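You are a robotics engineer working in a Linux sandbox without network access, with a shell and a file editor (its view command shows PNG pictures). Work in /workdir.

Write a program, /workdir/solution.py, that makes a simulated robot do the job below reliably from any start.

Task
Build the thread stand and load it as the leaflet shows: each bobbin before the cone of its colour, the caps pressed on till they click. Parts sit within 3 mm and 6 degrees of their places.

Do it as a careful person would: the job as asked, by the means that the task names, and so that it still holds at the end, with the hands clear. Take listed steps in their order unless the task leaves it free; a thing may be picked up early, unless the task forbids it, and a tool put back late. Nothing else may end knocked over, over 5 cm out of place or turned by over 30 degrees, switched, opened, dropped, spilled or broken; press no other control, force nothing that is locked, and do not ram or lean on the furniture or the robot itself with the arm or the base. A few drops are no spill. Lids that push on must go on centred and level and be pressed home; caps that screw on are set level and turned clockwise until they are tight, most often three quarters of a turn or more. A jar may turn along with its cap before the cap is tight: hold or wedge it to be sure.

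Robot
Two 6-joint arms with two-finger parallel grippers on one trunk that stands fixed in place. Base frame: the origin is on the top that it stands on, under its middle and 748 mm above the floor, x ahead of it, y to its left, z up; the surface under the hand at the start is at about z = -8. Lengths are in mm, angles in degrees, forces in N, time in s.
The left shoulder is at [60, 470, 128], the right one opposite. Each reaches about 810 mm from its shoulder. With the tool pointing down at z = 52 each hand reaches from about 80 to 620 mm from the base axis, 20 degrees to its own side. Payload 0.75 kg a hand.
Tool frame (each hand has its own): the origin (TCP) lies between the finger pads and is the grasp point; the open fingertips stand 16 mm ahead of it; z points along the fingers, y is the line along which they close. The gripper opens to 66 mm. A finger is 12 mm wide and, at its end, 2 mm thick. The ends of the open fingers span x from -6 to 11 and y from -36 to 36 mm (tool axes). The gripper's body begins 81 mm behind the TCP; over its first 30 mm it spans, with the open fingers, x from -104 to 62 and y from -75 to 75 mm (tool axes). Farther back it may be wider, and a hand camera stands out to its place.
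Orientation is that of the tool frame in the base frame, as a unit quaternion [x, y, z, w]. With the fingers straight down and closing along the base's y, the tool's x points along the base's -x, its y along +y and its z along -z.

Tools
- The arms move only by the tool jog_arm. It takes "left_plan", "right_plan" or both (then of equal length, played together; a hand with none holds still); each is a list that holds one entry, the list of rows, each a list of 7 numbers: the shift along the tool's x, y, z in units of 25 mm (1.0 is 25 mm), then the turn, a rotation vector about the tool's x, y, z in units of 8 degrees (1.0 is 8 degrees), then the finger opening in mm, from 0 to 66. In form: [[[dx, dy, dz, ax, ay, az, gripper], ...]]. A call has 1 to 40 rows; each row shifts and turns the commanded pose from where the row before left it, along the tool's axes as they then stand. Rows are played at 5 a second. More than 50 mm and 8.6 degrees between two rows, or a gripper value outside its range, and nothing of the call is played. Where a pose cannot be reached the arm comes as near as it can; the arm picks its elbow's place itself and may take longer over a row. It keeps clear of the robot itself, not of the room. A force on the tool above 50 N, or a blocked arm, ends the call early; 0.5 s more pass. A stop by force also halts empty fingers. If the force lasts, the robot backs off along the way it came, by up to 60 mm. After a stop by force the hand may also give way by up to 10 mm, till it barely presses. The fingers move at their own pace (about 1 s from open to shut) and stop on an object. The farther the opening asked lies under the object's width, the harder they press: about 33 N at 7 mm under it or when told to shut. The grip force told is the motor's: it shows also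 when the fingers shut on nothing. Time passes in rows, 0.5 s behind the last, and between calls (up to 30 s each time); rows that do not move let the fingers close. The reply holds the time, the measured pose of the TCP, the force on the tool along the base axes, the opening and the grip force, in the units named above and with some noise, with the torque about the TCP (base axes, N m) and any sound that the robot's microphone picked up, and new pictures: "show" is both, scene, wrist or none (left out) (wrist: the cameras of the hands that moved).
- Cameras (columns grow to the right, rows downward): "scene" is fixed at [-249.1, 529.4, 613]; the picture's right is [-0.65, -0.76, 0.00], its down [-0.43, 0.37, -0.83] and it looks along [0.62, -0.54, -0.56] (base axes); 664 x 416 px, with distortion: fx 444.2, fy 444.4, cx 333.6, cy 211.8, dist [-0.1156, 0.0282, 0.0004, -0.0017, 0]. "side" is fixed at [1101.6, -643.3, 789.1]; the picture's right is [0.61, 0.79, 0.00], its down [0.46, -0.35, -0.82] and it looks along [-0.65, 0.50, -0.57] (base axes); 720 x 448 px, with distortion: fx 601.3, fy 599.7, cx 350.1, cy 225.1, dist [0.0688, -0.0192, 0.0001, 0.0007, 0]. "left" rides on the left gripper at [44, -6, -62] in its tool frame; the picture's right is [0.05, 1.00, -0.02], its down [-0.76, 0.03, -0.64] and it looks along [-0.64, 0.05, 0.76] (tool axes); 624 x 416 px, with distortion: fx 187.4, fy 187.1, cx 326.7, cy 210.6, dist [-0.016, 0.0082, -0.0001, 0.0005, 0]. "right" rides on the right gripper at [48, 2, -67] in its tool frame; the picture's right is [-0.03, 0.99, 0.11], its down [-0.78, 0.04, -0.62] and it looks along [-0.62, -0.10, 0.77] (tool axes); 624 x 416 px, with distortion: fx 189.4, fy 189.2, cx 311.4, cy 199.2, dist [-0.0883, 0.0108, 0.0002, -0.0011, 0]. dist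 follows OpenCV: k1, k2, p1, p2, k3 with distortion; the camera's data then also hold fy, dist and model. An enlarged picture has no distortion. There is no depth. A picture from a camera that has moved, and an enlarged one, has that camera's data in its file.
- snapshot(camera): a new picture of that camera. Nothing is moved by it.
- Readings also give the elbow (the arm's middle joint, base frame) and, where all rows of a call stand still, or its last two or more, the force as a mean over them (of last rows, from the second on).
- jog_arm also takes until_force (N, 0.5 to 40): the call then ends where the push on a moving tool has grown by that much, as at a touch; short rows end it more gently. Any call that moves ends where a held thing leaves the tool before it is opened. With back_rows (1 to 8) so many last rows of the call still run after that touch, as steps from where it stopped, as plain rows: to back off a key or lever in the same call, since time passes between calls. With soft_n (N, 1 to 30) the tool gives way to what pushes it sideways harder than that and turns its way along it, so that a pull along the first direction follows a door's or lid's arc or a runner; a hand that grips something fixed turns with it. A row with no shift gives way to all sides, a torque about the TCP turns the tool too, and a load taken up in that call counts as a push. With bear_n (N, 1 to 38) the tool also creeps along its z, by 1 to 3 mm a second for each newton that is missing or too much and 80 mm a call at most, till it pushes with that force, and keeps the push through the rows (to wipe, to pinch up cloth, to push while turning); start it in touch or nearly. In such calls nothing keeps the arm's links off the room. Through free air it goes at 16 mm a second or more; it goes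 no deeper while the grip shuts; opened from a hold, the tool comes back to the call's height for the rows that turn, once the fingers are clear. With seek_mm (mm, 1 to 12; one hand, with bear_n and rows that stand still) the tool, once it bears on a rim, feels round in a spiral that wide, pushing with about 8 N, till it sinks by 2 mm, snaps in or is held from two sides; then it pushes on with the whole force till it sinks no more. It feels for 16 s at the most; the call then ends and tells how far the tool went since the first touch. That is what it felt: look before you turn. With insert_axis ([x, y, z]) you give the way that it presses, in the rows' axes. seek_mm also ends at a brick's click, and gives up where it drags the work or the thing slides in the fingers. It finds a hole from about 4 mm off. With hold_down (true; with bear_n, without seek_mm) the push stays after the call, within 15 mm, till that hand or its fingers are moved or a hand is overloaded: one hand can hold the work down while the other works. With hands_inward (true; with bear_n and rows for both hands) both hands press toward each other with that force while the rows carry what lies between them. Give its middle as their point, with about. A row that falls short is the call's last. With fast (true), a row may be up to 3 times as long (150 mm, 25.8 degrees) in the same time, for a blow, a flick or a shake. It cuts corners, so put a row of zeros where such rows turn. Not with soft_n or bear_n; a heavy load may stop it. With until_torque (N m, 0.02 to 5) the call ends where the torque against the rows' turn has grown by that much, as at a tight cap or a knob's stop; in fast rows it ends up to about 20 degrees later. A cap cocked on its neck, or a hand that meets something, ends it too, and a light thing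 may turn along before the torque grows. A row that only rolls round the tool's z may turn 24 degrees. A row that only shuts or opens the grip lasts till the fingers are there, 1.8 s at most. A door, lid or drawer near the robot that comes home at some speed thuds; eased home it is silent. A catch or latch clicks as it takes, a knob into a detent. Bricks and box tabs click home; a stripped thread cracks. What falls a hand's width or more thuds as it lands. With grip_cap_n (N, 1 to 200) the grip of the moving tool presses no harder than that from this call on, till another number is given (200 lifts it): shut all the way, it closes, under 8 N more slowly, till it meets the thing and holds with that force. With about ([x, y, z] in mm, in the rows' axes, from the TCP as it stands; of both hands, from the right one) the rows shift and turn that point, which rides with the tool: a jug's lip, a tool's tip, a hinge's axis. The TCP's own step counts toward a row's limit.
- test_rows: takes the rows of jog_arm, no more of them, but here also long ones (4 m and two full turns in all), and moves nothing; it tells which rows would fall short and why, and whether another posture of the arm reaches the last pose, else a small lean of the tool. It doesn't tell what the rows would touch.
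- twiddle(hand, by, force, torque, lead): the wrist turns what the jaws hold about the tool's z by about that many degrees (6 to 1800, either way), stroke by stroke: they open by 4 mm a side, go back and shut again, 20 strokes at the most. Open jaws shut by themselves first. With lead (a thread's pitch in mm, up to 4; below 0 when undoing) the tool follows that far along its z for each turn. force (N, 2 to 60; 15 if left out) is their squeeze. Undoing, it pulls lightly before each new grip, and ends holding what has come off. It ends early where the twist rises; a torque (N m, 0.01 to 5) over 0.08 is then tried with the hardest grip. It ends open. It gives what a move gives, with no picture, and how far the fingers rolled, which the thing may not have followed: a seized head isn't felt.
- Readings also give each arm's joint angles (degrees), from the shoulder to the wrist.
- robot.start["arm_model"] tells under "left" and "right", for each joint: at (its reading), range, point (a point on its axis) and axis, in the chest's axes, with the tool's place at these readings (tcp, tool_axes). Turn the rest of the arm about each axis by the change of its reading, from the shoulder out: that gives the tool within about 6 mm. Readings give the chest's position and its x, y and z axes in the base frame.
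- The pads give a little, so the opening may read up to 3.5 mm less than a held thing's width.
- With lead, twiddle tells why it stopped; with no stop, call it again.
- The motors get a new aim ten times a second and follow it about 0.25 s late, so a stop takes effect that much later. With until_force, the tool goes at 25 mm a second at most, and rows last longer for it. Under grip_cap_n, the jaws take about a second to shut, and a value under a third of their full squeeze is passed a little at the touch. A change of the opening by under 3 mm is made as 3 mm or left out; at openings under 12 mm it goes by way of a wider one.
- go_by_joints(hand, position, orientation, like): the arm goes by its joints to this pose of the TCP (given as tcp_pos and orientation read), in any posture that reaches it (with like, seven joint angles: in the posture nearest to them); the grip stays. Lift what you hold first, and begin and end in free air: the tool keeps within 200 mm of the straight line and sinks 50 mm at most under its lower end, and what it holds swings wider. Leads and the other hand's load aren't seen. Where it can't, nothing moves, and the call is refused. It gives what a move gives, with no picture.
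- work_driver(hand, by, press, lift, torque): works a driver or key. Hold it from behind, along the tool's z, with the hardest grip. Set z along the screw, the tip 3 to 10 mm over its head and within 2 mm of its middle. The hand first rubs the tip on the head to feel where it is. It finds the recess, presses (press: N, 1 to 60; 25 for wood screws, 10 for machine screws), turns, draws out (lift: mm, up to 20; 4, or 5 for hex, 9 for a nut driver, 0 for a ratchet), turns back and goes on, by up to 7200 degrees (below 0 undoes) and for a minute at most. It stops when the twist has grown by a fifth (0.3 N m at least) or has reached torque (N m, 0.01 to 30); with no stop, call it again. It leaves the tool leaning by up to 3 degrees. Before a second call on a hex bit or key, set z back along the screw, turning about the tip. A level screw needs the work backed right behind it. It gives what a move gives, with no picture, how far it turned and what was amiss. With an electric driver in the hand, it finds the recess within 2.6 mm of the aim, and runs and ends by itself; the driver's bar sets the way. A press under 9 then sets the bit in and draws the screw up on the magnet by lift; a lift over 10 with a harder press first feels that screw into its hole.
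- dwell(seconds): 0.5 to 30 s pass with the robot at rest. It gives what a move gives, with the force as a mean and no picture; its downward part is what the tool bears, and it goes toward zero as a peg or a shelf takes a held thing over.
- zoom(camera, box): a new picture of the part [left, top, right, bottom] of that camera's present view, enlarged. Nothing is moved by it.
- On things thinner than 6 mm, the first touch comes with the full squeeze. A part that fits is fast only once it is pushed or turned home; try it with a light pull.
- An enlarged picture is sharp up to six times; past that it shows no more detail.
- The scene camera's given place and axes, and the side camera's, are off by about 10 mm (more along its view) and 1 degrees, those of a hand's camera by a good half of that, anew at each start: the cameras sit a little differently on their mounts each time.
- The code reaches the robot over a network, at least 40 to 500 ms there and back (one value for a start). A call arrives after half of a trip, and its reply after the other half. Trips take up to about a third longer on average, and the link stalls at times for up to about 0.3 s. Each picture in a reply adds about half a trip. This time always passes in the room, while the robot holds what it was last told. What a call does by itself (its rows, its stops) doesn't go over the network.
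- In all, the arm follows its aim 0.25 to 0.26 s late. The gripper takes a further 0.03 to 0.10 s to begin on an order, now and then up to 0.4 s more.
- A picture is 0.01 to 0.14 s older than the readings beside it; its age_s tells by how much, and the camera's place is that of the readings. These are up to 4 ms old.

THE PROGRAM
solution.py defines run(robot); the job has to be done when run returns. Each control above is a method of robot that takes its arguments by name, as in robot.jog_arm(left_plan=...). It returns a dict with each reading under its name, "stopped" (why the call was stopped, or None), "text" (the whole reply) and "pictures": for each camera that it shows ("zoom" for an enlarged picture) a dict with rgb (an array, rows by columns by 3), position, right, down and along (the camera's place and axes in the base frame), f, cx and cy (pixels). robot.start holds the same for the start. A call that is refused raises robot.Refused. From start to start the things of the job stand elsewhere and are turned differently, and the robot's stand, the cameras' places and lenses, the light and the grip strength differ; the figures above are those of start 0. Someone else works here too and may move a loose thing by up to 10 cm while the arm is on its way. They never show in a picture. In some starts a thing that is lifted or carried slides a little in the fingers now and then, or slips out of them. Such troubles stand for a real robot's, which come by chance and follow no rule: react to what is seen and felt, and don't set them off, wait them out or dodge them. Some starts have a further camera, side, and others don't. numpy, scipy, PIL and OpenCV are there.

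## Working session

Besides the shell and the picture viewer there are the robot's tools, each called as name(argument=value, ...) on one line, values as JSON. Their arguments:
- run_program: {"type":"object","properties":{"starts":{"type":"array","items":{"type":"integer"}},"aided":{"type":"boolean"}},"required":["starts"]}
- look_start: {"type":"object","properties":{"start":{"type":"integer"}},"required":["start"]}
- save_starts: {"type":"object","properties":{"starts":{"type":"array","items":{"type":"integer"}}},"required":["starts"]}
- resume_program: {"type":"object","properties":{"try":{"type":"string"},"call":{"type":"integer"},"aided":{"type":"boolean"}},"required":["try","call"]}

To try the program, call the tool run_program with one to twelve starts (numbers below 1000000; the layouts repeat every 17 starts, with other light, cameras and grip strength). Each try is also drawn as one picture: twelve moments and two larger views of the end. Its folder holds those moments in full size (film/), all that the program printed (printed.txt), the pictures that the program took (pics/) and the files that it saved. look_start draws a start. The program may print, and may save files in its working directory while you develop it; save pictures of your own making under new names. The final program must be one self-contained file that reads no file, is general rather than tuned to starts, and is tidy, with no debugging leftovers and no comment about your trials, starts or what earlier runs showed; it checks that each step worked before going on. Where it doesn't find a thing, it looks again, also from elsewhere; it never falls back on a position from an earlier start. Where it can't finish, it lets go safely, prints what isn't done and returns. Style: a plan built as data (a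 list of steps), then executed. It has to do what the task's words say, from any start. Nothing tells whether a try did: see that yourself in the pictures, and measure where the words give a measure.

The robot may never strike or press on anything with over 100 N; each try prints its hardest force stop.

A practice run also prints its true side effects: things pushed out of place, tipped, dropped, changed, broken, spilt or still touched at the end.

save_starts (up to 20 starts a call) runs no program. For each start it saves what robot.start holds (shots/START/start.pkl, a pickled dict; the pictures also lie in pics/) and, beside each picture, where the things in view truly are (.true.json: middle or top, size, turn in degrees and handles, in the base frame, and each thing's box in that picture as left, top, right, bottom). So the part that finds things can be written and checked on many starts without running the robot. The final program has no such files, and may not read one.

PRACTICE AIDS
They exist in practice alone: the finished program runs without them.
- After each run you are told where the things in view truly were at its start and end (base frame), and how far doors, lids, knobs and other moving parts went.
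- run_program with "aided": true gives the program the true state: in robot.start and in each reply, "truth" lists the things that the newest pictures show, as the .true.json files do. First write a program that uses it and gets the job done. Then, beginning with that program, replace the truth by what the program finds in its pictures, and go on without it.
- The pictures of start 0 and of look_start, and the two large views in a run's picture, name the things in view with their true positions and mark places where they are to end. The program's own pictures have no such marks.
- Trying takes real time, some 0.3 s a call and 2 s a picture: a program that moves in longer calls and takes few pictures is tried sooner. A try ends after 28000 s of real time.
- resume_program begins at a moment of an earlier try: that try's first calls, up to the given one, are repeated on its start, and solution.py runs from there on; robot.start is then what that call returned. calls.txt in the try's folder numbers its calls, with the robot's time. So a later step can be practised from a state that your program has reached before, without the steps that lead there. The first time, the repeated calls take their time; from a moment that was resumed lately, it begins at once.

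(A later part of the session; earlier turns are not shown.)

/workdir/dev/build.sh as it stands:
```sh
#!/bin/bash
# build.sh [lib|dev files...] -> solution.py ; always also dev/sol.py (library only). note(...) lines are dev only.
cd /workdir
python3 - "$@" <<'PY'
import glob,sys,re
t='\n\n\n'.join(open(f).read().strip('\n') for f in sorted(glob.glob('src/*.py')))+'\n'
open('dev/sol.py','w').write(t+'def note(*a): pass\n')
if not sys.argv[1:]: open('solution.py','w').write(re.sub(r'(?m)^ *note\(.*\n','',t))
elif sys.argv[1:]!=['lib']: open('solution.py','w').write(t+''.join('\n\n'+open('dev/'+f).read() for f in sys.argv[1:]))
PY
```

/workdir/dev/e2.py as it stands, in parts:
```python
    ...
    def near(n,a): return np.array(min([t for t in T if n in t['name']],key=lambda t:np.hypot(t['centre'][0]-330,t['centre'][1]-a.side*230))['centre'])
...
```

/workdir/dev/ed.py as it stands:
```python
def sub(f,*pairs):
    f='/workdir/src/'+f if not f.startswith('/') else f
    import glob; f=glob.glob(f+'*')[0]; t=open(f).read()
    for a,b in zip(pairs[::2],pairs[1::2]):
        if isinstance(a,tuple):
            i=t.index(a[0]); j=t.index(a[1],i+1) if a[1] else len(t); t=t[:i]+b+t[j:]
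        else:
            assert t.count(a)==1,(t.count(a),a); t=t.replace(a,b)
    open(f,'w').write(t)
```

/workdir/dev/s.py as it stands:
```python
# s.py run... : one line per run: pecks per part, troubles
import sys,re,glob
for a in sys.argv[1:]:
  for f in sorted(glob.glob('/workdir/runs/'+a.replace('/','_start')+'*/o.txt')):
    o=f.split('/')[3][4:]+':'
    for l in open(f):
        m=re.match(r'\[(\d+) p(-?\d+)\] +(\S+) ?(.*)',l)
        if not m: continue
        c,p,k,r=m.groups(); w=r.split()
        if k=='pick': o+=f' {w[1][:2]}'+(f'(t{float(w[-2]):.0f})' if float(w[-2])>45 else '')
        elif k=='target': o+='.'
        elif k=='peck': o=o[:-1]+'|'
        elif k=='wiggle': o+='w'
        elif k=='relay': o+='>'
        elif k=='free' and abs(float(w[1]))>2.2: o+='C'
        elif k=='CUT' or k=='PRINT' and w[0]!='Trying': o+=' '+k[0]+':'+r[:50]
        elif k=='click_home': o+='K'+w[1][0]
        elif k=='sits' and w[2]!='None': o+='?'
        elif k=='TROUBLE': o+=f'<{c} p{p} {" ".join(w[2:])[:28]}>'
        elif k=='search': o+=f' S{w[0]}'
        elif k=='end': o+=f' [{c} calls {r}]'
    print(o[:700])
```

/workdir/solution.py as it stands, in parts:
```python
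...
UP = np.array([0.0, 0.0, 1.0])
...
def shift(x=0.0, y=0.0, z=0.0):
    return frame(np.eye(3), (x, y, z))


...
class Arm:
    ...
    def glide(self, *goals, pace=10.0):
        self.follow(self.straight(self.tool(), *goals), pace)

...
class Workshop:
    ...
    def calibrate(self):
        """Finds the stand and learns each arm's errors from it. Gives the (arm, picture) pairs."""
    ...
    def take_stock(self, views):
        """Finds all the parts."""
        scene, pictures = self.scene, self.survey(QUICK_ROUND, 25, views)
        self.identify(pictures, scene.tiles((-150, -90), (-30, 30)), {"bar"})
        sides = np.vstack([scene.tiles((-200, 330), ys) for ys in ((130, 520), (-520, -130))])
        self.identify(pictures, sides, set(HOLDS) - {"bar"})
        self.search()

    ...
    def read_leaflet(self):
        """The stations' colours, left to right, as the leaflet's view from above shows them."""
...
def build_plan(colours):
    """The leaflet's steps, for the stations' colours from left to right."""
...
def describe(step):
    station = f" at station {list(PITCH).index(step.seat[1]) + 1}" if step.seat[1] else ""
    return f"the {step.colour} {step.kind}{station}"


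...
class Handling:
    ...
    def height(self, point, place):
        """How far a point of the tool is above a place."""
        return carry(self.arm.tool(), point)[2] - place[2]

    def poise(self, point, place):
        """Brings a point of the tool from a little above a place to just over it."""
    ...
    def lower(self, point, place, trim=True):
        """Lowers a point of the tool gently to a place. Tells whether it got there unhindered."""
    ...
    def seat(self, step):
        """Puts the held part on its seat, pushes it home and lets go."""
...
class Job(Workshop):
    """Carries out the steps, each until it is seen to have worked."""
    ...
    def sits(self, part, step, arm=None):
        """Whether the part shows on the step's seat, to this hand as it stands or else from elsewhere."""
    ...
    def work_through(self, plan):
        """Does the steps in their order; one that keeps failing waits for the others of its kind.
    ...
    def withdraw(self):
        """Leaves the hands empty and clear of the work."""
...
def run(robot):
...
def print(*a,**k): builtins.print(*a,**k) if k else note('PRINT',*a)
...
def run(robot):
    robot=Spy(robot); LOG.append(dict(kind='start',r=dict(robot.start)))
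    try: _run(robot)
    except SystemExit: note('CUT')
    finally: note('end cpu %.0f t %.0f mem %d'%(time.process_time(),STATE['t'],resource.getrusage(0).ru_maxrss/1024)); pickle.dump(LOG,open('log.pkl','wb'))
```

run_program(starts=[200,202,203,207,208,211,217,206])

```text
start 200: the program ran to its end; ended at 1343 s after 775 calls; force stops 0; side effects: none; picture: runs/031_start200/film.png
truly, at the start (base frame, mm): thread stand base middle [358.0, -33.0, 43.0], turned -94.0 degrees; spool pin middle [476.0, 349.0, 42.0], turned 164.0 degrees; red thread cone middle [415.0, -237.0, 33.0], turned -94.0 degrees; red bobbin middle [257.0, -358.0, 8.0], turned 39.0 degrees; spool pin middle [494.0, 211.0, 52.0], turned 173.0 degrees; yellow thread cone middle [341.0, -232.0, 33.0], turned -94.0 degrees; yellow bobbin middle [277.0, -245.0, 8.0], turned 15.0 degrees; spool pin middle [288.0, 156.0, 13.0], turned -54.0 degrees; green thread cone middle [535.0, -331.0, 27.0], turned 58.0 degrees; green bobbin middle [212.0, -353.0, 8.0], turned 127.0 degrees; spool pin middle [446.0, 161.0, 49.0], turned 87.0 degrees; blue thread cone middle [410.0, -336.0, 33.0], turned 132.0 degrees; blue bobbin middle [361.0, -346.0, 8.0], turned 120.0 degrees; mast rod middle [425.0, 281.0, 50.0], turned -86.0 degrees; thread guide bar middle [241.0, -24.0, 9.0], turned -94.0 degrees; spool cap middle [343.0, 345.0, 5.0], turned -175.0 degrees
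truly, at the end (base frame, mm): thread stand base middle [358.0, -33.0, 43.0], turned -94.0 degrees; spool pin middle [366.0, -1.0, 55.0], turned 125.0 degrees; red thread cone middle [372.0, 65.0, 57.0], turned -60.0 degrees; red bobbin middle [323.0, 68.0, 28.0], turned 35.0 degrees; spool pin middle [356.0, -131.0, 55.0], turned 119.0 degrees; yellow thread cone middle [367.0, -1.0, 57.0], turned -74.0 degrees; yellow bobbin middle [318.0, 4.0, 28.0], turned 24.0 degrees; spool pin middle [371.0, 64.0, 55.0], turned 42.0 degrees; green thread cone middle [362.0, -65.0, 57.0], turned 101.0 degrees; green bobbin middle [313.0, -62.0, 28.0], turned 123.0 degrees; spool pin middle [361.0, -66.0, 55.0], turned 71.0 degrees; blue thread cone middle [357.0, -130.0, 57.0], turned 151.0 degrees; blue bobbin middle [308.0, -126.0, 28.0], turned 165.0 degrees; mast rod middle [406.0, -36.0, 113.0], turned -116.0 degrees; thread guide bar middle [406.0, -36.0, 152.0], turned -94.0 degrees; spool cap middle [366.0, -1.0, 97.0], turned -168.0 degrees

start 202: the program ran to its end; ended at 1425 s after 786 calls; force stops 0; side effects: none; picture: runs/031_start202/film.png
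truly, at the start (base frame, mm): thread stand base middle [373.0, 96.0, 47.0], turned -87.0 degrees; spool pin middle [208.0, 416.0, 52.0], turned -82.0 degrees; red thread cone middle [460.0, -106.0, 37.0], turned -87.0 degrees; red bobbin middle [465.0, -165.0, 11.0], turned 26.0 degrees; spool pin middle [466.0, 485.0, 46.0], turned -92.0 degrees; yellow thread cone middle [383.0, -110.0, 37.0], turned -87.0 degrees; yellow bobbin middle [293.0, -99.0, 11.0], turned -37.0 degrees; spool pin middle [375.0, 304.0, 54.0], turned 6.0 degrees; green thread cone middle [382.0, -179.0, 37.0], turned 61.0 degrees; green bobbin middle [368.0, -244.0, 11.0], turned 42.0 degrees; spool pin middle [437.0, 307.0, 54.0], turned -136.0 degrees; blue thread cone middle [294.0, -242.0, 37.0], turned 141.0 degrees; blue bobbin middle [405.0, -289.0, 5.0], turned 100.0 degrees; mast rod middle [400.0, 427.0, 55.0], turned 90.0 degrees; thread guide bar middle [252.0, 89.0, 12.0], turned -87.0 degrees; spool cap middle [322.0, 484.0, 8.0], turned 33.0 degrees
truly, at the end (base frame, mm): thread stand base middle [373.0, 98.0, 47.0], turned -87.0 degrees; spool pin middle [375.0, 199.0, 60.0], turned -103.0 degrees; red thread cone middle [376.0, 199.0, 62.0], turned -46.0 degrees; red bobbin middle [324.0, 197.0, 32.0], turned -13.0 degrees; spool pin middle [384.0, -3.0, 60.0], turned -149.0 degrees; yellow thread cone middle [378.0, 131.0, 62.0], turned -39.0 degrees; yellow bobbin middle [328.0, 129.0, 32.0], turned -34.0 degrees; spool pin middle [378.0, 132.0, 60.0], turned -4.0 degrees; green thread cone middle [381.0, 66.0, 62.0], turned 66.0 degrees; green bobbin middle [331.0, 63.0, 32.0], turned 21.0 degrees; spool pin middle [380.0, 65.0, 60.0], turned -169.0 degrees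; blue thread cone middle [385.0, -2.0, 62.0], turned 157.0 degrees; blue bobbin middle [334.0, -4.0, 32.0], turned 89.0 degrees; mast rod middle [423.0, 100.0, 120.0], turned 69.0 degrees; thread guide bar middle [423.0, 100.0, 160.0], turned -88.0 degrees; spool cap middle [375.0, 199.0, 104.0], turned 36.0 degrees

start 203: the program ran to its end; ended at 1386 s after 756 calls; force stops 0; side effects: none; picture: runs/031_start203/film.png
truly, at the start (base frame, mm): thread stand base middle [358.0, -13.0, 38.0], turned -86.0 degrees; spool pin middle [354.0, 249.0, 45.0], turned -138.0 degrees; red thread cone middle [444.0, -210.0, 28.0], turned -86.0 degrees; red bobbin middle [278.0, -278.0, 2.0], turned 3.0 degrees; spool pin middle [493.0, 309.0, 2.0], turned -78.0 degrees; yellow thread cone middle [369.0, -214.0, 28.0], turned -86.0 degrees; yellow bobbin middle [334.0, -348.0, 2.0], turned -129.0 degrees; spool pin middle [358.0, 189.0, 45.0], turned 48.0 degrees; green thread cone middle [439.0, -263.0, 28.0], turned 180.0 degrees; green bobbin middle [567.0, -263.0, -3.0], turned -44.0 degrees; spool pin middle [419.0, 192.0, 45.0], turned 54.0 degrees; blue thread cone middle [366.0, -318.0, 28.0], turned 138.0 degrees; blue bobbin middle [296.0, -241.0, 2.0], turned 100.0 degrees; mast rod middle [382.0, 309.0, 46.0], turned 32.0 degrees; thread guide bar middle [240.0, -20.0, 4.0], turned -86.0 degrees; spool cap middle [280.0, 385.0, 0.0], turned -125.0 degrees
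truly, at the end (base frame, mm): thread stand base middle [358.0, -13.0, 38.0], turned -87.0 degrees; spool pin middle [366.0, -45.0, 50.0], turned -159.0 degrees; red thread cone middle [358.0, 87.0, 52.0], turned -107.0 degrees; red bobbin middle [310.0, 84.0, 23.0], turned 5.0 degrees; spool pin middle [358.0, 86.0, 50.0], turned -109.0 degrees; yellow thread cone middle [363.0, 21.0, 52.0], turned -58.0 degrees; yellow bobbin middle [313.0, 18.0, 23.0], turned -139.0 degrees; spool pin middle [362.0, 20.0, 50.0], turned 41.0 degrees; green thread cone middle [366.0, -44.0, 52.0], turned -153.0 degrees; green bobbin middle [317.0, -47.0, 23.0], turned -4.0 degrees; spool pin middle [370.0, -111.0, 50.0], turned 67.0 degrees; blue thread cone middle [369.0, -112.0, 52.0], turned 168.0 degrees; blue bobbin middle [321.0, -113.0, 23.0], turned 103.0 degrees; mast rod middle [407.0, -10.0, 108.0], turned 10.0 degrees; thread guide bar middle [407.0, -10.0, 148.0], turned -87.0 degrees; spool cap middle [362.0, 20.0, 93.0], turned -157.0 degrees

start 207: the program ran to its end; ended at 1457 s after 806 calls; force stops 0; side effects: none; picture: runs/031_start207/film.png
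truly, at the start (base frame, mm): thread stand base middle [373.0, -4.0, 46.0], turned -89.0 degrees; spool pin middle [217.0, 334.0, 51.0], turned 123.0 degrees; red thread cone middle [452.0, -207.0, 36.0], turned -89.0 degrees; red bobbin middle [363.0, -338.0, 10.0], turned -173.0 degrees; spool pin middle [527.0, 283.0, 9.0], turned 93.0 degrees; yellow thread cone middle [375.0, -209.0, 36.0], turned -89.0 degrees; yellow bobbin middle [313.0, -394.0, 4.0], turned 163.0 degrees; spool pin middle [383.0, 201.0, 53.0], turned 17.0 degrees; green thread cone middle [320.0, -247.0, 36.0], turned 49.0 degrees; green bobbin middle [559.0, -266.0, 4.0], turned 33.0 degrees; spool pin middle [445.0, 202.0, 53.0], turned 179.0 degrees; blue thread cone middle [421.0, -333.0, 36.0], turned -109.0 degrees; blue bobbin middle [488.0, -389.0, 4.0], turned -8.0 degrees; mast rod middle [412.0, 323.0, 54.0], turned -173.0 degrees; thread guide bar middle [253.0, -6.0, 11.0], turned -89.0 degrees; spool cap middle [264.0, 321.0, 13.0], turned 161.0 degrees
truly, at the end (base frame, mm): thread stand base middle [373.0, -2.0, 46.0], turned -90.0 degrees; spool pin middle [379.0, 31.0, 58.0], turned 111.0 degrees; red thread cone middle [379.0, 98.0, 60.0], turned -101.0 degrees; red bobbin middle [329.0, 98.0, 31.0], turned -76.0 degrees; spool pin middle [379.0, 97.0, 58.0], turned -37.0 degrees; yellow thread cone middle [379.0, 31.0, 60.0], turned -64.0 degrees; yellow bobbin middle [330.0, 31.0, 31.0], turned -141.0 degrees; spool pin middle [380.0, -36.0, 58.0], turned -8.0 degrees; green thread cone middle [381.0, -35.0, 60.0], turned 62.0 degrees; green bobbin middle [330.0, -36.0, 31.0], turned 83.0 degrees; spool pin middle [380.0, -103.0, 58.0], turned -179.0 degrees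; blue thread cone middle [380.0, -102.0, 60.0], turned -86.0 degrees; blue bobbin middle [331.0, -103.0, 31.0], turned 3.0 degrees; mast rod middle [423.0, -2.0, 117.0], turned 146.0 degrees; thread guide bar middle [423.0, -2.0, 158.0], turned -90.0 degrees; spool cap middle [379.0, 31.0, 102.0], turned 148.0 degrees

start 208: the program ran to its end; ended at 1398 s after 745 calls; force stops 0; side effects: none; picture: runs/031_start208/film.png
truly, at the start (base frame, mm): thread stand base middle [306.0, -21.0, 42.0], turned -88.0 degrees; spool pin middle [326.0, 436.0, 4.0], turned 175.0 degrees; red thread cone middle [383.0, -246.0, 31.0], turned -76.0 degrees; red bobbin middle [202.0, -312.0, 4.0], turned 90.0 degrees; spool pin middle [256.0, 301.0, 47.0], turned 123.0 degrees; yellow thread cone middle [311.0, -232.0, 31.0], turned -88.0 degrees; yellow bobbin middle [196.0, -188.0, 4.0], turned 20.0 degrees; spool pin middle [314.0, 191.0, 49.0], turned -47.0 degrees; green thread cone middle [361.0, -334.0, 31.0], turned 36.0 degrees; green bobbin middle [353.0, -375.0, 4.0], turned 143.0 degrees; spool pin middle [378.0, 193.0, 49.0], turned -154.0 degrees; blue thread cone middle [277.0, -281.0, 31.0], turned 5.0 degrees; blue bobbin middle [301.0, -346.0, 4.0], turned 178.0 degrees; mast rod middle [343.0, 317.0, 50.0], turned 171.0 degrees; thread guide bar middle [183.0, -24.0, 6.0], turned -88.0 degrees; spool cap middle [214.0, 386.0, 2.0], turned 63.0 degrees
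truly, at the end (base frame, mm): thread stand base middle [306.0, -20.0, 42.0], turned -89.0 degrees; spool pin middle [310.0, 83.0, 55.0], turned -8.0 degrees; red thread cone middle [311.0, 84.0, 57.0], turned -38.0 degrees; red bobbin middle [258.0, 82.0, 26.0], turned 141.0 degrees; spool pin middle [311.0, 14.0, 55.0], turned 99.0 degrees; yellow thread cone middle [311.0, 15.0, 57.0], turned -74.0 degrees; yellow bobbin middle [260.0, 14.0, 26.0], turned 22.0 degrees; spool pin middle [313.0, -54.0, 55.0], turned -58.0 degrees; green thread cone middle [313.0, -54.0, 57.0], turned 75.0 degrees; green bobbin middle [262.0, -55.0, 26.0], turned -72.0 degrees; spool pin middle [315.0, -123.0, 55.0], turned 171.0 degrees; blue thread cone middle [315.0, -122.0, 57.0], turned -6.0 degrees; blue bobbin middle [264.0, -124.0, 26.0], turned -168.0 degrees; mast rod middle [357.0, -19.0, 116.0], turned 124.0 degrees; thread guide bar middle [357.0, -19.0, 157.0], turned -88.0 degrees; spool cap middle [310.0, 83.0, 99.0], turned 100.0 degrees

start 211: the program ran to its end; ended at 1449 s after 764 calls; force stops 0; side effects: none; picture: runs/031_start211/film.png
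truly, at the start (base frame, mm): thread stand base middle [339.0, -4.0, 39.0], turned -87.0 degrees; spool pin middle [245.0, 290.0, 9.0], turned -47.0 degrees; red thread cone middle [424.0, -203.0, 29.0], turned -87.0 degrees; red bobbin middle [212.0, -200.0, 3.0], turned 112.0 degrees; spool pin middle [399.0, 264.0, 46.0], turned 72.0 degrees; yellow thread cone middle [349.0, -207.0, 29.0], turned -87.0 degrees; yellow bobbin middle [252.0, -303.0, 3.0], turned 68.0 degrees; spool pin middle [341.0, 199.0, 46.0], turned 4.0 degrees; green thread cone middle [422.0, -266.0, 29.0], turned 172.0 degrees; green bobbin middle [319.0, -330.0, 3.0], turned -5.0 degrees; spool pin middle [402.0, 202.0, 46.0], turned 113.0 degrees; blue thread cone middle [334.0, -292.0, 29.0], turned -68.0 degrees; blue bobbin middle [258.0, -225.0, 3.0], turned -37.0 degrees; mast rod middle [366.0, 321.0, 47.0], turned -133.0 degrees; thread guide bar middle [220.0, -11.0, 5.0], turned -87.0 degrees; spool cap middle [214.0, 317.0, 7.0], turned -97.0 degrees
truly, at the end (base frame, mm): thread stand base middle [339.0, -4.0, 39.0], turned -87.0 degrees; spool pin middle [339.0, 95.0, 52.0], turned -129.0 degrees; red thread cone middle [340.0, 96.0, 54.0], turned 0.0 degrees; red bobbin middle [290.0, 93.0, 24.0], turned 138.0 degrees; spool pin middle [343.0, 29.0, 52.0], turned 51.0 degrees; yellow thread cone middle [343.0, 30.0, 54.0], turned -70.0 degrees; yellow bobbin middle [294.0, 27.0, 24.0], turned 96.0 degrees; spool pin middle [347.0, -37.0, 52.0], turned -5.0 degrees; green thread cone middle [347.0, -36.0, 54.0], turned -160.0 degrees; green bobbin middle [297.0, -39.0, 24.0], turned -1.0 degrees; spool pin middle [350.0, -103.0, 52.0], turned 82.0 degrees; blue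 thread cone middle [351.0, -103.0, 54.0], turned -40.0 degrees; blue bobbin middle [301.0, -105.0, 24.0], turned -33.0 degrees; mast rod middle [388.0, -1.0, 110.0], turned -168.0 degrees; thread guide bar middle [388.0, -1.0, 150.0], turned -87.0 degrees; spool cap middle [343.0, 29.0, 95.0], turned -105.0 degrees

start 217: the program ran to its end; ended at 1252 s after 744 calls; force stops 0; side effects: none; picture: runs/031_start217/film.png
truly, at the start (base frame, mm): thread stand base middle [358.0, -33.0, 43.0], turned -94.0 degrees; spool pin middle [476.0, 349.0, 42.0], turned 164.0 degrees; red thread cone middle [415.0, -237.0, 33.0], turned -94.0 degrees; red bobbin middle [257.0, -358.0, 8.0], turned 39.0 degrees; spool pin middle [494.0, 211.0, 52.0], turned 173.0 degrees; yellow thread cone middle [341.0, -232.0, 33.0], turned -94.0 degrees; yellow bobbin middle [277.0, -245.0, 8.0], turned 15.0 degrees; spool pin middle [283.0, 155.0, 13.0], turned -53.0 degrees; green thread cone middle [535.0, -331.0, 27.0], turned 58.0 degrees; green bobbin middle [212.0, -353.0, 8.0], turned 127.0 degrees; spool pin middle [446.0, 161.0, 49.0], turned 87.0 degrees; blue thread cone middle [410.0, -336.0, 33.0], turned 132.0 degrees; blue bobbin middle [361.0, -346.0, 8.0], turned 120.0 degrees; mast rod middle [425.0, 281.0, 50.0], turned -86.0 degrees; thread guide bar middle [241.0, -24.0, 9.0], turned -94.0 degrees; spool cap middle [343.0, 345.0, 5.0], turned -175.0 degrees
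truly, at the end (base frame, mm): thread stand base middle [358.0, -33.0, 43.0], turned -94.0 degrees; spool pin middle [366.0, -1.0, 55.0], turned 124.0 degrees; red thread cone middle [371.0, 64.0, 57.0], turned -62.0 degrees; red bobbin middle [323.0, 68.0, 28.0], turned 60.0 degrees; spool pin middle [356.0, -131.0, 55.0], turned 120.0 degrees; yellow thread cone middle [365.0, 0.0, 57.0], turned -75.0 degrees; yellow bobbin middle [318.0, 3.0, 28.0], turned 48.0 degrees; spool pin middle [371.0, 63.0, 55.0], turned 3.0 degrees; green thread cone middle [361.0, -65.0, 57.0], turned 100.0 degrees; green bobbin middle [313.0, -62.0, 28.0], turned 123.0 degrees; spool pin middle [361.0, -66.0, 55.0], turned 69.0 degrees; blue thread cone middle [357.0, -130.0, 57.0], turned 152.0 degrees; blue bobbin middle [308.0, -127.0, 28.0], turned 164.0 degrees; mast rod middle [406.0, -37.0, 113.0], turned -115.0 degrees; thread guide bar middle [406.0, -37.0, 152.0], turned -94.0 degrees; spool cap middle [371.0, 63.0, 97.0], turned -156.0 degrees

start 206: the program ran to its end; ended at 1415 s after 753 calls; force stops 0; side effects: none; picture: runs/031_start206/film.png
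truly, at the start (base frame, mm): thread stand base middle [367.0, 9.0, 41.0], turned -89.0 degrees; spool pin middle [360.0, 392.0, 41.0], turned 114.0 degrees; red thread cone middle [442.0, -190.0, 31.0], turned -89.0 degrees; red bobbin middle [246.0, -309.0, 6.0], turned 58.0 degrees; spool pin middle [476.0, 377.0, 41.0], turned -175.0 degrees; yellow thread cone middle [368.0, -191.0, 31.0], turned -89.0 degrees; yellow bobbin middle [362.0, -260.0, 6.0], turned 171.0 degrees; spool pin middle [378.0, 209.0, 48.0], turned -46.0 degrees; green thread cone middle [440.0, -299.0, 31.0], turned 120.0 degrees; green bobbin middle [276.0, -203.0, 6.0], turned -80.0 degrees; spool pin middle [438.0, 209.0, 48.0], turned -126.0 degrees; blue thread cone middle [569.0, -255.0, 26.0], turned 41.0 degrees; blue bobbin middle [283.0, -327.0, 6.0], turned 7.0 degrees; mast rod middle [407.0, 327.0, 49.0], turned 127.0 degrees; thread guide bar middle [250.0, 8.0, 7.0], turned -89.0 degrees; spool cap middle [309.0, 324.0, 9.0], turned -4.0 degrees
truly, at the end (base frame, mm): thread stand base middle [367.0, 9.0, 41.0], turned -89.0 degrees; spool pin middle [373.0, 41.0, 53.0], turned 79.0 degrees; red thread cone middle [373.0, 107.0, 55.0], turned -87.0 degrees; red bobbin middle [324.0, 106.0, 26.0], turned 121.0 degrees; spool pin middle [374.0, -24.0, 53.0], turned 139.0 degrees; yellow thread cone middle [373.0, 41.0, 55.0], turned -87.0 degrees; yellow bobbin middle [325.0, 41.0, 26.0], turned -165.0 degrees; spool pin middle [372.0, 106.0, 53.0], turned -60.0 degrees; green thread cone middle [374.0, -25.0, 55.0], turned 158.0 degrees; green bobbin middle [325.0, -24.0, 26.0], turned -79.0 degrees; spool pin middle [374.0, -89.0, 53.0], turned -146.0 degrees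; blue thread cone middle [375.0, -88.0, 55.0], turned 68.0 degrees; blue bobbin middle [326.0, -88.0, 26.0], turned -15.0 degrees; mast rod middle [416.0, 9.0, 111.0], turned 81.0 degrees; thread guide bar middle [416.0, 9.0, 150.0], turned -90.0 degrees; spool cap middle [374.0, -24.0, 96.0], turned -64.0 degrees
```

```bash
cd /workdir && python3 dev/s.py 031; python3 dev/margins.py 031 2>&1 | tail -30; grep -h "inspect " runs/031_*/o.txt | awk '{k=$5; n[k]++; if($6<0.55) b[k]++; if(!(k in m)||$6<m[k]) m[k]=$6} END{for(k in n) print k,n[k],b[k]+0,m[k]}'
```

```text
start200: bo|w bo| bo| bo|w pi| pi|w pi| pi(t95)> pi(t55)| co| co| co| co| ca|wKT ca|KT ca|KT ca|KT ma|?? ba| P:The stand is built and loaded. [775 calls cpu 176 t 1343 mem 347]
start202: bo|wC bo| bo| bo| pi| pi|ww pi| pi| co> co| co| co| co| ca|KT ca|wKT ca|KT ca|KT ma| ba| P:The stand is built and loaded. [786 calls cpu 66 t 1425 mem 318]
start203: bo| bo| bo| bo| pi| pi| pi|w pi(t95)> pi(t65)|w co| co| co| co| ca|KT ca|wKT ca|KT ca|wKT ma|?? ba| P:The stand is built and loaded. [756 calls cpu 155 t 1386 mem 349]
start206: bo| bo| bo|w bo| pi| pi| pi|w pi|ww co| co| co| co| ca|KT ca|KT ca|KT ca|KT ma|w ba| P:The stand is built and loaded. [753 calls cpu 61 t 1415 mem 324]
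start207: bo|w bo| bo|w bo| pi|ww| pi| pi| pi(t95)> pi(t65)| co| co| co| co<466 p95 it is not where it was seen> S3 co| ca|KT ca|wKT ca|KT ca|KT ma|? ba| P:The stand is built and loaded. [806 calls cpu 161 t 1456 mem 349]
start208: bo| bo| bo| bo| pi| pi| pi| pi(t65)| co| co| co| co<415 p88 it is not where it was seen> S3 co| ca|KT ca|KT ca|KT ca|KT ma| ba| P:The stand is built and loaded. [745 calls cpu 157 t 1398 mem 351]
start211: bo| bo| bo| bo| pi|w pi| pi| pi(t65)| co| co| co| co| ca|KT ca|KT ca|KT ca.|KT ma| ba| P:The stand is built and loaded. [764 calls cpu 152 t 1449 mem 344]
start217: bo|w bo| bo| bo| pi| pi| pi|w pi(t65)| co| co| co| co| ca|KT ca|wKT ca|KT ca|KT ma| ba|? P:The stand is built and loaded. [744 calls cpu 147 t 1252 mem 348]
pick sup     bob 0.94 0.88 207p37 | pin 0.91 0.77 211p64 | con 0.91 0.83 202p81 | cap 0.88 0.66 200p121 | mas 0.84 0.80 200p129 | bar 0.92 0.91 206p132
load sup     bob 0.94 0.71 202p25 | pin 0.92 0.77 207p53 | con 0.89 0.76 202p78 | cap 0.89 0.66 200p117 | mas 0.80 0.72 200p132 | bar 0.94 0.84 207p148
target sup   bob 0.88 0.71 207p39 | pin 0.99 0.84 217p65 | con 0.94 0.85 207p91 | cap 0.94 0.45 211p117 | mas 0.96 0.86 200p131 | bar 0.81 0.67 200p142
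target shift bob 0.32 0.71 200p47 | pin 0.28 0.60 203p50 | con 0.61 1.00 202p77 | cap 0.51 1.92 211p117 | mas 0.78 1.30 217p124 | bar 0.41 0.63 211p135
stand shift  bob 0.50 2.98 202p32 | pin 0.61 2.53 207p53 | con 0.36 2.28 207p79 | cap 0.41 2.32 207p112 | mas 0.48 1.02 203p126 | bar 0.62 2.63 207p147
home z       bob 1.60 2.70 217p37 | pin 0.60 2.20 207p56 | con 0.20 1.20 200p80 | cap 2.20 6.10 206p102 | mas 2.40 1.50 211p129 | bar 0.10 4.60 207p148
sits sup     bob 0.94 0.85 202p29 | pin 0.92 0.84 200p57 | con 0.90 0.83 200p137 | cap 0.90 0.72 211p114 | mas 0.83 0.79 200p133 | bar 0.90 0.84 207p149
sits xy      bob 0.73 2.33 207p30 | pin 0.60 2.33 200p74 | con 1.82 3.10 208p81 | cap 0.65 1.30 203p121 | mas 1.25 2.56 203p134 | bar 0.86 1.80 207p149
sits z       bob 1.60 2.20 200p44 | pin 0.35 0.90 200p74 | con 0.20 1.00 200p137 | cap 2.20 3.10 208p126 | mas 1.30 2.30 200p139 | bar 0.20 0.30 217p133
sits ang     bob 0.20 0.45 208p39 | pin 0.29 0.76 200p57 | con 1.03 1.91 202p80 | cap 0.20 0.51 203p115 | mas 0.75 0.99 211p130 | bar 0.44 0.62 208p140
cap 96 0 0.60
bobbin 200 1 0.00
pin 34 0 0.79
mast 16 3 0.49
cone 134 1 0.52
bar 8 0 0.83
```

```bash
cd /workdir/dev && python3 - <<'E'
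from ed import sub
sub('60',('def run(robot):',''),'''def run(robot):
    job, plan = Job(robot), None
    try:
        views = job.calibrate()
        plan = build_plan(job.read_leaflet())
        job.take_stock(views)
        job.work_through(plan)
    except Trouble as trouble:
        print("Giving up:", trouble)
    finally:
        job.withdraw()
    undone = [describe(step) for step in plan if step not in job.seated] if plan else ["all of the job"]
    print("Not done: " + "; ".join(undone) if undone else "The stand is built and loaded.")
''')
E
./build.sh; cd ..; wc -l solution.py; awk 'length>116{print FILENAME":"FNR": "length}' solution.py; grep -n "note(\|print(\|open(\|pickle\|TODO" solution.py; python3 - <<'E'
import ast,re,collections
t=open('/workdir/solution.py').read(); tree=ast.parse(t)
words=collections.Counter(re.findall(r'[A-Za-z_]\w*',re.sub(r'""".*?"""|#[^\n]*','',t,flags=re.S)))
for n in ast.walk(tree):
    if isinstance(n,(ast.FunctionDef,ast.ClassDef)) and words[n.name]<2 and not n.name.startswith('__'): print('unused def',n.name)
    if isinstance(n,ast.FunctionDef):
        st={x.id for x in ast.walk(n) if isinstance(x,ast.Name) and isinstance(x.ctx,ast.Store)}|{a.arg for a in n.args.args}
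        ld={x.id for x in ast.walk(n) if isinstance(x,ast.Name) and isinstance(x.ctx,ast.Load)}
        u=st-ld-{'_','self'}
        if u: print('unused local',n.name,u)
for n in tree.body:
    for x in ast.walk(n) if isinstance(n,ast.Assign) else ():
        if isinstance(x,ast.Name) and isinstance(x.ctx,ast.Store) and words[x.id]<2: print('unused',x.id)
    if isinstance(n,(ast.Import,ast.ImportFrom)):
        for a in n.names:
            if words[a.asname or a.name]<2: print('unused import',a.name)
S={x.attr for x in ast.walk(tree) if isinstance(x,ast.Attribute) and isinstance(x.ctx,ast.Store)}; Ld={x.attr for x in ast.walk(tree) if isinstance(x,ast.Attribute) and isinstance(x.ctx,ast.Load)}
print(S-Ld)
E
sed -n '/^class Handling/,$p' solution.py
```

```text
2100 solution.py
2037:                print(f"No click was heard from {describe(step)}, though it was pressed down hard.")
2073:                print(f"Trying again, {describe(step)}: {trouble}")
2096:        print("Giving up:", trouble)
2100:    print("Not done: " + "; ".join(undone) if undone else "The stand is built and loaded.")
unused local contour {'eye'}
unused import maximum_filter
set()
class Handling:
    """One hand's dealing with one part, from taking it to letting it go."""

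    def __init__(self, workshop, part, transfer):
        self.workshop, self.scene, self.calibration = workshop, workshop.scene, workshop.calibration
        self.part, self.arm, self.transfer = part, transfer.arm, transfer
        self.load = Body(part.shape, inv(transfer.grasp))       # the part in the tool's frame
        self.width = HOLDS[part.kind].width * self.scene.scale
        self.unloaded = 0.0     # the upward force that is read with nothing under the hand

    @property
    def held(self):
        return Body(self.part.shape, self.arm.tool() @ self.load.pose)

    def close_in(self, tools, point):
        """Goes through these poses in turn, steering a point of the tool."""
        self.arm.glide(*tools[:2])
        for start, goal in zip(tools[1:], tools[2:]):
            self.arm.steer(start, goal, point)

    def pick(self):
        """Takes the part after a last look at it, and lifts it."""
        arm, part, (_, _, grasp, planned, opening) = self.arm, self.part, self.transfer
        back = stand_off(part.shape, grasp)
        arm.order = opening
        part.tried.append(planned)
        self.workshop.travel(arm, planned @ back)
        sighting = self.scene.examine(part.kind, part.pose, arm.look(around(part.body.corners, 18)), 14, part)
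        twins = [other.body for other in self.scene.parts if other.kind == part.kind and other.seat is not None]
        if sighting.support < part.need or part.colour not in sighting.colours or self.scene.taken(sighting, twins):
            part.need = max(part.need - 0.07, 0.3)
            raise Trouble("it is not where it was seen")
        if sighting.support > 0.53:
            part.pose = sighting.pose
        tool = aligned(part.shape, part.pose, planned @ inv(grasp)) @ grasp
        self.close_in([tool @ shift(z=-gap) for gap in (-back[2, 3] - 4, 15, 6, 0)], PADS)
        arm.grip(0)
        if abs(arm.opening + 1.5 - self.width) > 4.5:
            arm.grip(opening)
            arm.glide(tool @ back)
            raise Trouble("the fingers missed it")
        part.pose = None
        arm.glide(shift(z=30) @ arm.tool())

    def measure(self, picture):
        """Finds the part in the fingers, where it may have slid or swung. Tells if it showed."""
        (shape, pose), tool = self.held, self.arm.tool()
        pads, blockers = tool @ shift(*PADS), self.scene.blockers()
        picture.fingers = Body(fingers(self.arm.opening + 2), picture.fingers.pose)     # the pads give
        slides, found = lattice(spread(16, 1), [0], spread(16, 1)), []
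        for swing in spread(30, 140 / shape.radius):
            swung = pads @ turn("y", swing) @ inv(pads) @ pose
            moves = slides @ tool[:3, :3].T
            scores = scan([picture], Body(shape, swung), moves, 1.1, blockers)
            scores -= 0.003 * (norm(slides, axis=1) + abs(swing))
            found.append((scores.max(), shift(*moves[scores.argmax()]) @ swung))
        starts = [pose] + [start for _, start in sorted(found, key=first, reverse=True)[:5]]
        doubt = leeway(2, 0.5, 2, 0.3 + 20 / shape.radius, 3, 0.3 + 20 / shape.radius)
        matches = [fit(picture, Body(shape, start), pads, doubt, 2.5, blockers) for start in starts]

        def merit(match):
            slip = offset(inv(pads) @ match.pose @ inv(pose) @ pads)
            return match.support + 0.02 * (match is matches[0]) - 0.005 * norm(slip[:3]) - 0.002 * norm(slip[3:])

        best = max(matches, key=merit)
        if best.support < 0.52:
            return False
        self.load = Body(shape, inv(tool) @ best.pose)
        return True

    def placing(self, pose, depth):
        """The tool's pose for putting the part there as it is now held; the fingertips may land first."""
        for short in (1, 4, 9, 16):
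            _, tool = self.workshop.planner.placing(self.arm, self.part, shift(z=short) @ pose, depth,
                                                    inv(self.load.pose), 4 if short == 1 else np.inf)
            if tool is not None:
                return shift(z=-short) @ tool
        raise Trouble("the hand cannot put it there")

    def beside(self, step, side):
        """The tool's pose for holding the part near its seat, on this side if it can, with both in view."""
        arm, obstacles = self.arm, self.scene.obstacles()
        seat, depth = self.scene.on_stand(step.seat), step.depth * self.scene.scale
        over, mouth = shift(z=depth + 20) @ self.placing(seat, depth), around(carry(seat, depth * UP), 9)

        def awkwardness(step_aside):
            tool, view = over @ shift(*step_aside), arm.full_view
            way = [shift(z=z) @ tool for z in (0, 25, 50)] + [over]
            danger = hand_risk(way, arm.opening, obstacles, 4) + load_risk(way, self.load, obstacles, 8)
            view.pose = tool @ arm.lens_pose()
            hidden = view.blocked(mouth, [(fingers(arm.opening + 4), tool),
                                          (self.load.shape, tool @ self.load.pose)])
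            return (strain(arm, [tool]) + 5 * danger + 1.5 * hidden.mean() + norm(step_aside) / 60
                    - 0.2 * side * np.sign(step_aside[1]) + 0.8 * (step_aside[1] == 0))

        gaps = self.width / 2 + np.array([16, 24])
        return over @ shift(*min(lattice((0, -12), [0, *gaps, *-gaps], [0]), key=awkwardness))

    def line_up(self, step, side):
        """Holds the part beside its seat and measures both. Gives the seat's pose, or None."""
        arm, scene, calibration = self.arm, self.scene, self.calibration
        self.workshop.travel(arm, self.beside(step, side), self.load)
        calibration.loosen_stand(1.5)
        picture, (stand, *others) = arm.look(), scene.blockers()
        stand_seen = any(arm.observe(picture, stand.shape, calibration.stand, reach, 0.7, [self.held, *others])
                         is not None for reach in (4, 12))
        seat = scene.on_stand(step.seat)
        mouth = carry(seat, step.depth * scene.scale * UP)
        near = self.held.corners if step.kind != "bar" else around(self.held.middle, 35)
        picture = arm.look(np.vstack([around(near, 10), around([mouth, mouth - 20 * UP], 18)]))
        load_seen = self.measure(picture)
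        support, move = self.find_target(picture, step, mouth)
        if support < (0.5 if stand_seen else 0.6):
            self.workshop.find_stand(arm, self.load)
            return None
        return shift(*move) @ seat if load_seen and angle(self.held.pose[:3, 2], UP) < 8 else None

    def find_target(self, picture, step, mouth):
        """How well the body shows that the part goes on or into, and how far off its mouth is."""
        target = Body(self.scene.shapes[step.target], self.scene.on_stand(step.target_place))
        blockers = [body for body in (self.held, *self.scene.blockers()[1:])
                    if norm(body.middle - target.middle) > 0.5]
        moves, found = lattice(spread(5, 0.5), spread(5, 0.5), [0]), []
        scores = scan([picture], target, moves, 0.6, blockers) - 0.01 * norm(moves, axis=1)
        for move in (0 * UP, moves[scores.argmax()]):
            match = fit(picture, Body(target.shape, shift(*move) @ target.pose), shift(*mouth + move),
                        leeway(1, 1, 1, 0.3, 0.3, 0.3), 3 - min(norm(move), 1.5), blockers)
            found.append((match.support - 0.08 * move.any(), move + match.step[:3]))
        return max(found, key=first)

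    def height(self, point, place):
        """How far a point of the tool is above a place."""
        return carry(self.arm.tool(), point)[2] - place[2]

    def poise(self, point, place):
        """Brings a point of the tool from a little above a place to just over it."""
        arm, forces = self.arm, [self.arm.force[2]]
        for count in range(30):
            gap, miss = self.height(point, place), norm(arm.arc_miss(point, place)[0])
            forces += [arm.force[2]] * bool(gap > 2.5)
            if gap < 1 or gap < 4 and miss < 0.4 + 0.03 * count:
                break
            arm.creep(point, place, np.clip(gap - 3 - min(miss, 2), 0, 4))
        self.unloaded = max(forces)

    @property
    def thrust(self):
        """How hard the hand presses down (N)."""
        return self.arm.force[2] - self.unloaded

    def lower(self, point, place, trim=True):
        """Lowers a point of the tool gently to a place. Tells whether it got there unhindered."""
        for _ in range(20):
            gap = self.height(point, place)
            if gap < 0 or self.thrust > 3.5:
                break
            self.arm.creep(point, place + (gap - 3) * UP if trim else None, min(gap + 1, 3))
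        return self.height(point, place) < 0

    def press(self, point, place, force, done):
        """Presses a point of the tool on a place, harder up to a force (N) till done; then eases off."""
        arm, rest, resting_thrust = self.arm, self.arm.inverse(self.arm.aim), self.thrust
        for _ in range(12):
            if done() or self.thrust > force - 2:
                break
            arm.creep(point, place, push=min(force - self.thrust, 5))
        arm.drive([rest], 10)
        arm.creep(point, push=min(1 - resting_thrust, 0))

    def enter(self, seat, depth):
        """Lowers the part into the mouth of its seat and on down. Tells whether it went in."""
        arm, foot, mouth = self.arm, self.load.pose[:3, 3], carry(seat, depth * UP)
        goal = aligned(self.part.shape, seat, self.held.pose) @ inv(self.load.pose)
        sag = np.clip(20 - self.height(foot, mouth), 0, 8)
        arm.glide(*(shift(z=depth + sag + gap) @ goal for gap in (21, 12)))
        self.poise(foot, mouth)
        for radius in (0, 2, 3.5):
            if radius:
                arm.wiggle(foot, mouth, radius)
            self.lower(foot, mouth - 5.5 * UP, trim=False)
            if self.height(foot, mouth) < -5:
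                break
        if self.height(foot, mouth) > -2.8:
            arm.glide(shift(z=20) @ arm.tool())
            return False
        if depth > 40:
            self.lower(foot, mouth - 10 * UP)
            arm.glide(shift(z=12) @ goal, pace=6)
        self.lower(foot, seat[:3, 3] - UP)
        return True

    def miss(self, seat):
        """Looks how far the held part is off its seat, sideways and upward."""
        self.measure(self.arm.look(around(self.held.corners, 15)))
        x, y, z = self.held.pose[:3, 3] - seat[:3, 3]
        return np.hypot(x, y), z

    def seat(self, step):
        """Puts the held part on its seat, pushes it home and lets go."""
        arm, depth = self.arm, step.depth * self.scene.scale
        for attempt, (x, y) in enumerate([(0, 0)] * 3 + list(ring(0.9, 0, 5)[[0, 2, 4, 1, 3], :2])):
            seat = self.line_up(step, (-1, 1)[attempt % 2])
            arm.clicked = False
            if seat is None or not self.enter(shift(x, y) @ seat, depth):
                continue
            aside, high = self.miss(seat)
            if arm.clicked or aside < 6 and high < depth - 4:
                break
            arm.glide(shift(z=depth + 15) @ arm.tool())
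        else:
            raise Trouble("it does not go onto its seat")
        foot, home = self.load.pose[:3, 3], seat[:3, 3]
        self.press(foot, home, step.push, lambda: self.thrust > step.push / 4 and self.height(foot, home) < 2.2)
        self.part.seat = self.scene.scaled(*step.seat)
        self.let_go()

    def click_home(self):
        """Presses on the seated cap with shut fingers, if it has not clicked yet. Tells if it has."""
        arm, tip, bodies = self.arm, PADS + 8 * UP, self.scene.obstacles()
        top = carry(self.calibration.stand() @ self.part.seat, self.part.shape.height * UP)

        def awkwardness(tool):
            return (strain(arm, [shift(z=30) @ tool]) + price(hand_risk([shift(z=9) @ tool], 0, bodies))
                    + (angle(tool[:3, 2], -UP) / 30) ** 2)

        tool = min((pointing(top, bearing(top - arm.shoulder) + swing, tilt) @ shift(*-tip)
                    for tilt in range(0, 50, 5) for swing in spread(45, 15)), key=awkwardness)
        for force in (36, 42, 42):
            if arm.clicked:
                break
            self.workshop.travel(arm, shift(z=25) @ tool)
            arm.grip(0)
            arm.glide(shift(z=12) @ tool)
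            self.poise(tip, top + 2 * UP)
            self.lower(tip, top - 4 * UP)
            with contextlib.suppress(Trouble):      # a stop by force only ends this push
                self.press(tip, carry(arm.tool(), tip), force, lambda: arm.clicked)
            arm.glide(shift(z=30) @ tool)
        return arm.clicked

    def put_down(self, rest):
        """Sets the held part down in this pose."""
        tool = self.placing(rest, 0)
        self.workshop.travel(self.arm, shift(z=35) @ tool, self.load)
        self.measure(self.arm.look(around(self.held.corners, 15)))
        tool = aligned(self.part.shape, rest, self.held.pose) @ inv(self.load.pose)
        self.arm.glide(*(shift(z=gap) @ tool for gap in (28, 14)))
        self.unloaded = self.arm.force[2] + 1
        self.lower(PADS, carry(tool, PADS) - 3 * UP)
        self.arm.creep(PADS, push=min(1 - self.thrust, 0))
        self.part.pose = rest
        self.let_go()

    def release(self):
        """Frees the hand: sets the part down on the tray if it is still held."""
        for _, rest in sorted(self.workshop.planner.rests(self.part, self.held.middle), key=first):
            with contextlib.suppress(Trouble):
                if self.arm.holding:
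                    self.put_down(rest)
        if self.arm.order == 0:
            self.arm.grip(self.width + 11)
            self.arm.glide(self.arm.tool() @ shift(z=-30))

    def clings(self):
        """Looks whether the part has gone along with one of the opened fingers."""
        picture, tool = self.arm.look(around(self.held.corners, 15)), self.arm.tool()
        moves = lattice(spread(5, 1), spread(6, 0.5), spread(4, 1))
        scores = scan([picture], self.held, moves @ tool[:3, :3].T, 0.8)
        return abs(moves[scores.argmax(), 1]) > 2.2

    def let_go(self):
        """Opens the fingers, rolls them free of a part that clings to one, and draws back."""
        arm, width = self.arm, self.arm.opening
        arm.grip(width + 9)
        for roll in (16, 24) if self.part.kind in ("bobbin", "cone", "cap") else ():
            if not self.clings():
                break
            arm.grip(width + 5)
            arm.drive([arm.inverse(arm.aim) + [0, 0, 0, 0, 0, way * roll] for way in (1, -1, 0)], 10)
            arm.grip(width + 9)
        arm.grip(width + 13)
        arm.glide(arm.tool() @ stand_off(self.part.shape, inv(self.load.pose)))


class Job(Workshop):
    """Carries out the steps, each until it is seen to have worked."""

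    def __init__(self, robot):
        super().__init__(robot)
        self.seated = {}        # the part of each step that is done
        self.handling = None

    def way_for(self, planner, step, parts):
        """A part to take, its transfer and the pose to put it down in (None for the seat); or None."""
        seat, best, limit = self.scene.on_stand(step.seat), None, 12.0
        for part in sorted(parts, key=lambda part: -part.pose[2, 2]):
            transfer = planner.transfer(part, part.pose, seat, step.depth, limit)
            if transfer:
                best, limit = (part, transfer, None), transfer.cost
        for part in parts if limit > 2 else ():
            relay = planner.relay(part, seat, step.depth, limit - 0.5 if best else 20)
            if relay:
                return part, relay[1], relay[0]
        return best

    def choose(self, step):
        """The next thing to do for a step; if its part is hemmed in, a neighbour is moved first."""
        loose = [part for part in self.scene.parts if part.seat is None and part.pose is not None]
        parts = [part for part in loose if (part.kind, part.colour) == (step.kind, step.colour)]
        if not parts:
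            self.search()
            raise Trouble("it is not found")
        gaps = {other: min(part.body.clearance(other.body.corners).min() for part in parts)
                for other in loose if other not in parts}
        for planner in (self.planner, Planner(self.scene, self.arms, bearable=4.0)):
            way = self.way_for(planner, step, parts)
            if way:
                return way
            for other in sorted(gaps, key=gaps.get):
                away = gaps[other] < 35 and planner.clear_away(other)
                if away:
                    return other, away[1], away[0]
        raise Trouble("no hand can bring it")

    def sits(self, part, step, arm=None):
        """Whether the part shows on the step's seat, to this hand as it stands or else from elsewhere."""
        for bias in [None] * bool(arm) + [-25, 25]:
            if bias == -25:
                self.find_stand()
            seat = self.scene.on_stand(step.seat)
            area = around(Body(part.shape, seat).corners, 18)
            if bias:
                arm = self.aim_at(area, step.seat[2] + part.shape.height + 130, bias, 35)
            sighting = self.scene.judge(part.kind, seat, [arm.look(area)], 5, part)
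            miss = offset(inv(seat) @ aligned(part.shape, sighting.pose, seat))
            if sighting.support > 0.52 and norm(miss[:2]) < 5.5 and max(abs(miss[2]), norm(miss[3:])) < 4.5:
                return True
        return False

    def recover(self, handling, step):
        """After a mishap: frees the hand and finds the part again, which may have fallen on its seat."""
        part, seat = handling.part, self.scene.on_stand(step.seat)
        near = handling.held.middle if part.pose is None else part.body.middle
        over_seat = part.pose is None and norm(near[:2] - seat[:2, 3]) < 15
        part.pose = part.seat = None
        handling.release()
        if part.pose is not None:
            near, part.pose = part.body.middle, None
        elif over_seat and self.sits(part, step):
            part.pose = self.scene.on_stand(step.seat)
        self.search(near)

    def carry_out(self, step):
        """Makes one try at a step, or brings its part to where the next try can take it."""
        part, transfer, rest = self.choose(step)
        handling = self.handling = Handling(self, part, transfer)
        try:
            handling.pick()
            if rest is not None:
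                handling.put_down(rest)
                return
            handling.seat(step)
            if not self.sits(part, step, transfer.arm):
                raise Trouble("it does not sit on its seat")
            if step.kind == "cap" and not handling.click_home():
                print(f"No click was heard from {describe(step)}, though it was pressed down hard.")
        except Trouble as trouble:
            self.recover(handling, step)
            raise
        self.seated[step] = part

    def inspect(self):
        """Looks whether the seated parts that show still sit; those that do not count as lost."""
        self.find_stand()
        scene = self.scene
        area = around(np.vstack([scene.blockers()[0].corners,
                                 *(part.body.corners for part in self.seated.values())]), 25)
        picture = self.aim_at(area, 250, 0, 40).look(area)
        covered = {(step.target, step.target_place) for step in self.seated}
        for step, part in list(self.seated.items()):
            if (step.kind, step.seat) not in covered:
                sighting = scene.judge(part.kind, part.pose, [picture], 4, part)
                if sighting.support < 0.55 and not self.sits(part, step):
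                    part.pose = part.seat = None
                    del self.seated[step]

    def work_through(self, plan):
        """Does the steps in their order; one that keeps failing waits for the others of its kind.

        All that is built is looked over after each kind of part and after each mishap.
        """
        tries = dict.fromkeys(plan, 0)
        while left := [step for step in plan if step not in self.seated]:
            step = min((step for step in left if step.kind == left[0].kind), key=lambda step: tries[step] // 3)
            if tries[step] == TRIES:
                raise Trouble(f"{describe(step)} keeps failing")
            tries[step] += 1
            try:
                self.carry_out(step)
                check = all(other in self.seated for other in left if other.kind == step.kind)
            except Trouble as trouble:
                print(f"Trying again, {describe(step)}: {trouble}")
                check = bool(self.seated)
            if check:
                with contextlib.suppress(Trouble):
                    self.inspect()

    def withdraw(self):
        """Leaves the hands empty and clear of the work."""
        for arm in sorted(self.arms, key=lambda arm: arm is not self.busy):
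            with contextlib.suppress(Trouble):
                if arm.holding:
                    self.handling.release()
                self.travel(arm, self.parking(arm))


def run(robot):
    job, plan = Job(robot), None
    try:
        views = job.calibrate()
        plan = build_plan(job.read_leaflet())
        job.take_stock(views)
        job.work_through(plan)
    except Trouble as trouble:
        print("Giving up:", trouble)
    finally:
        job.withdraw()
    undone = [describe(step) for step in plan if step not in job.seated] if plan else ["all of the job"]
    print("Not done: " + "; ".join(undone) if undone else "The stand is built and loaded.")
```

```bash
cd /workdir/dev && python3 - <<'E'
from ed import sub
sub('00','gaussian_filter1d, maximum_filter','gaussian_filter1d')
sub('60','''        """Lowers a point of the tool gently to a place. Tells whether it got there unhindered."""''','''        """Lowers a point of the tool gently to a place, or till something stops it."""''',
'''min(gap + 1, 3))
        return self.height(point, place) < 0
''','''min(gap + 1, 3))
''',
'''        over_seat = part.pose is None and norm(near[:2] - seat[:2, 3]) < 15
''','',
'elif over_seat and self.sits(part, step):','elif norm(near[:2] - seat[:2, 3]) < 15 and self.sits(part, step):',
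'''            arm.glide(shift(z=12) @ tool)
            self.poise(tip, top + 2 * UP)
            self.lower(tip, top - 4 * UP)
            with contextlib.suppress(Trouble):      # a stop by force only ends this push
''','''            with contextlib.suppress(Trouble):      # a stop by force only ends this push
                arm.glide(shift(z=12) @ tool)
                self.poise(tip, top + 2 * UP)
                self.lower(tip, top - 4 * UP)
''',
'''print(f"No click was heard from {describe(step)}, though it was pressed down hard.")''','''print(f"No click was heard from {describe(step)}, though it was pressed three times.")''')
E
./build.sh; cd ..; python3 -c "import solution; print(len(solution.build_plan(solution.COLOURS)))"; rm -rf __pycache__; cp solution.py dev/clean_032.txt
```

```text
18
```

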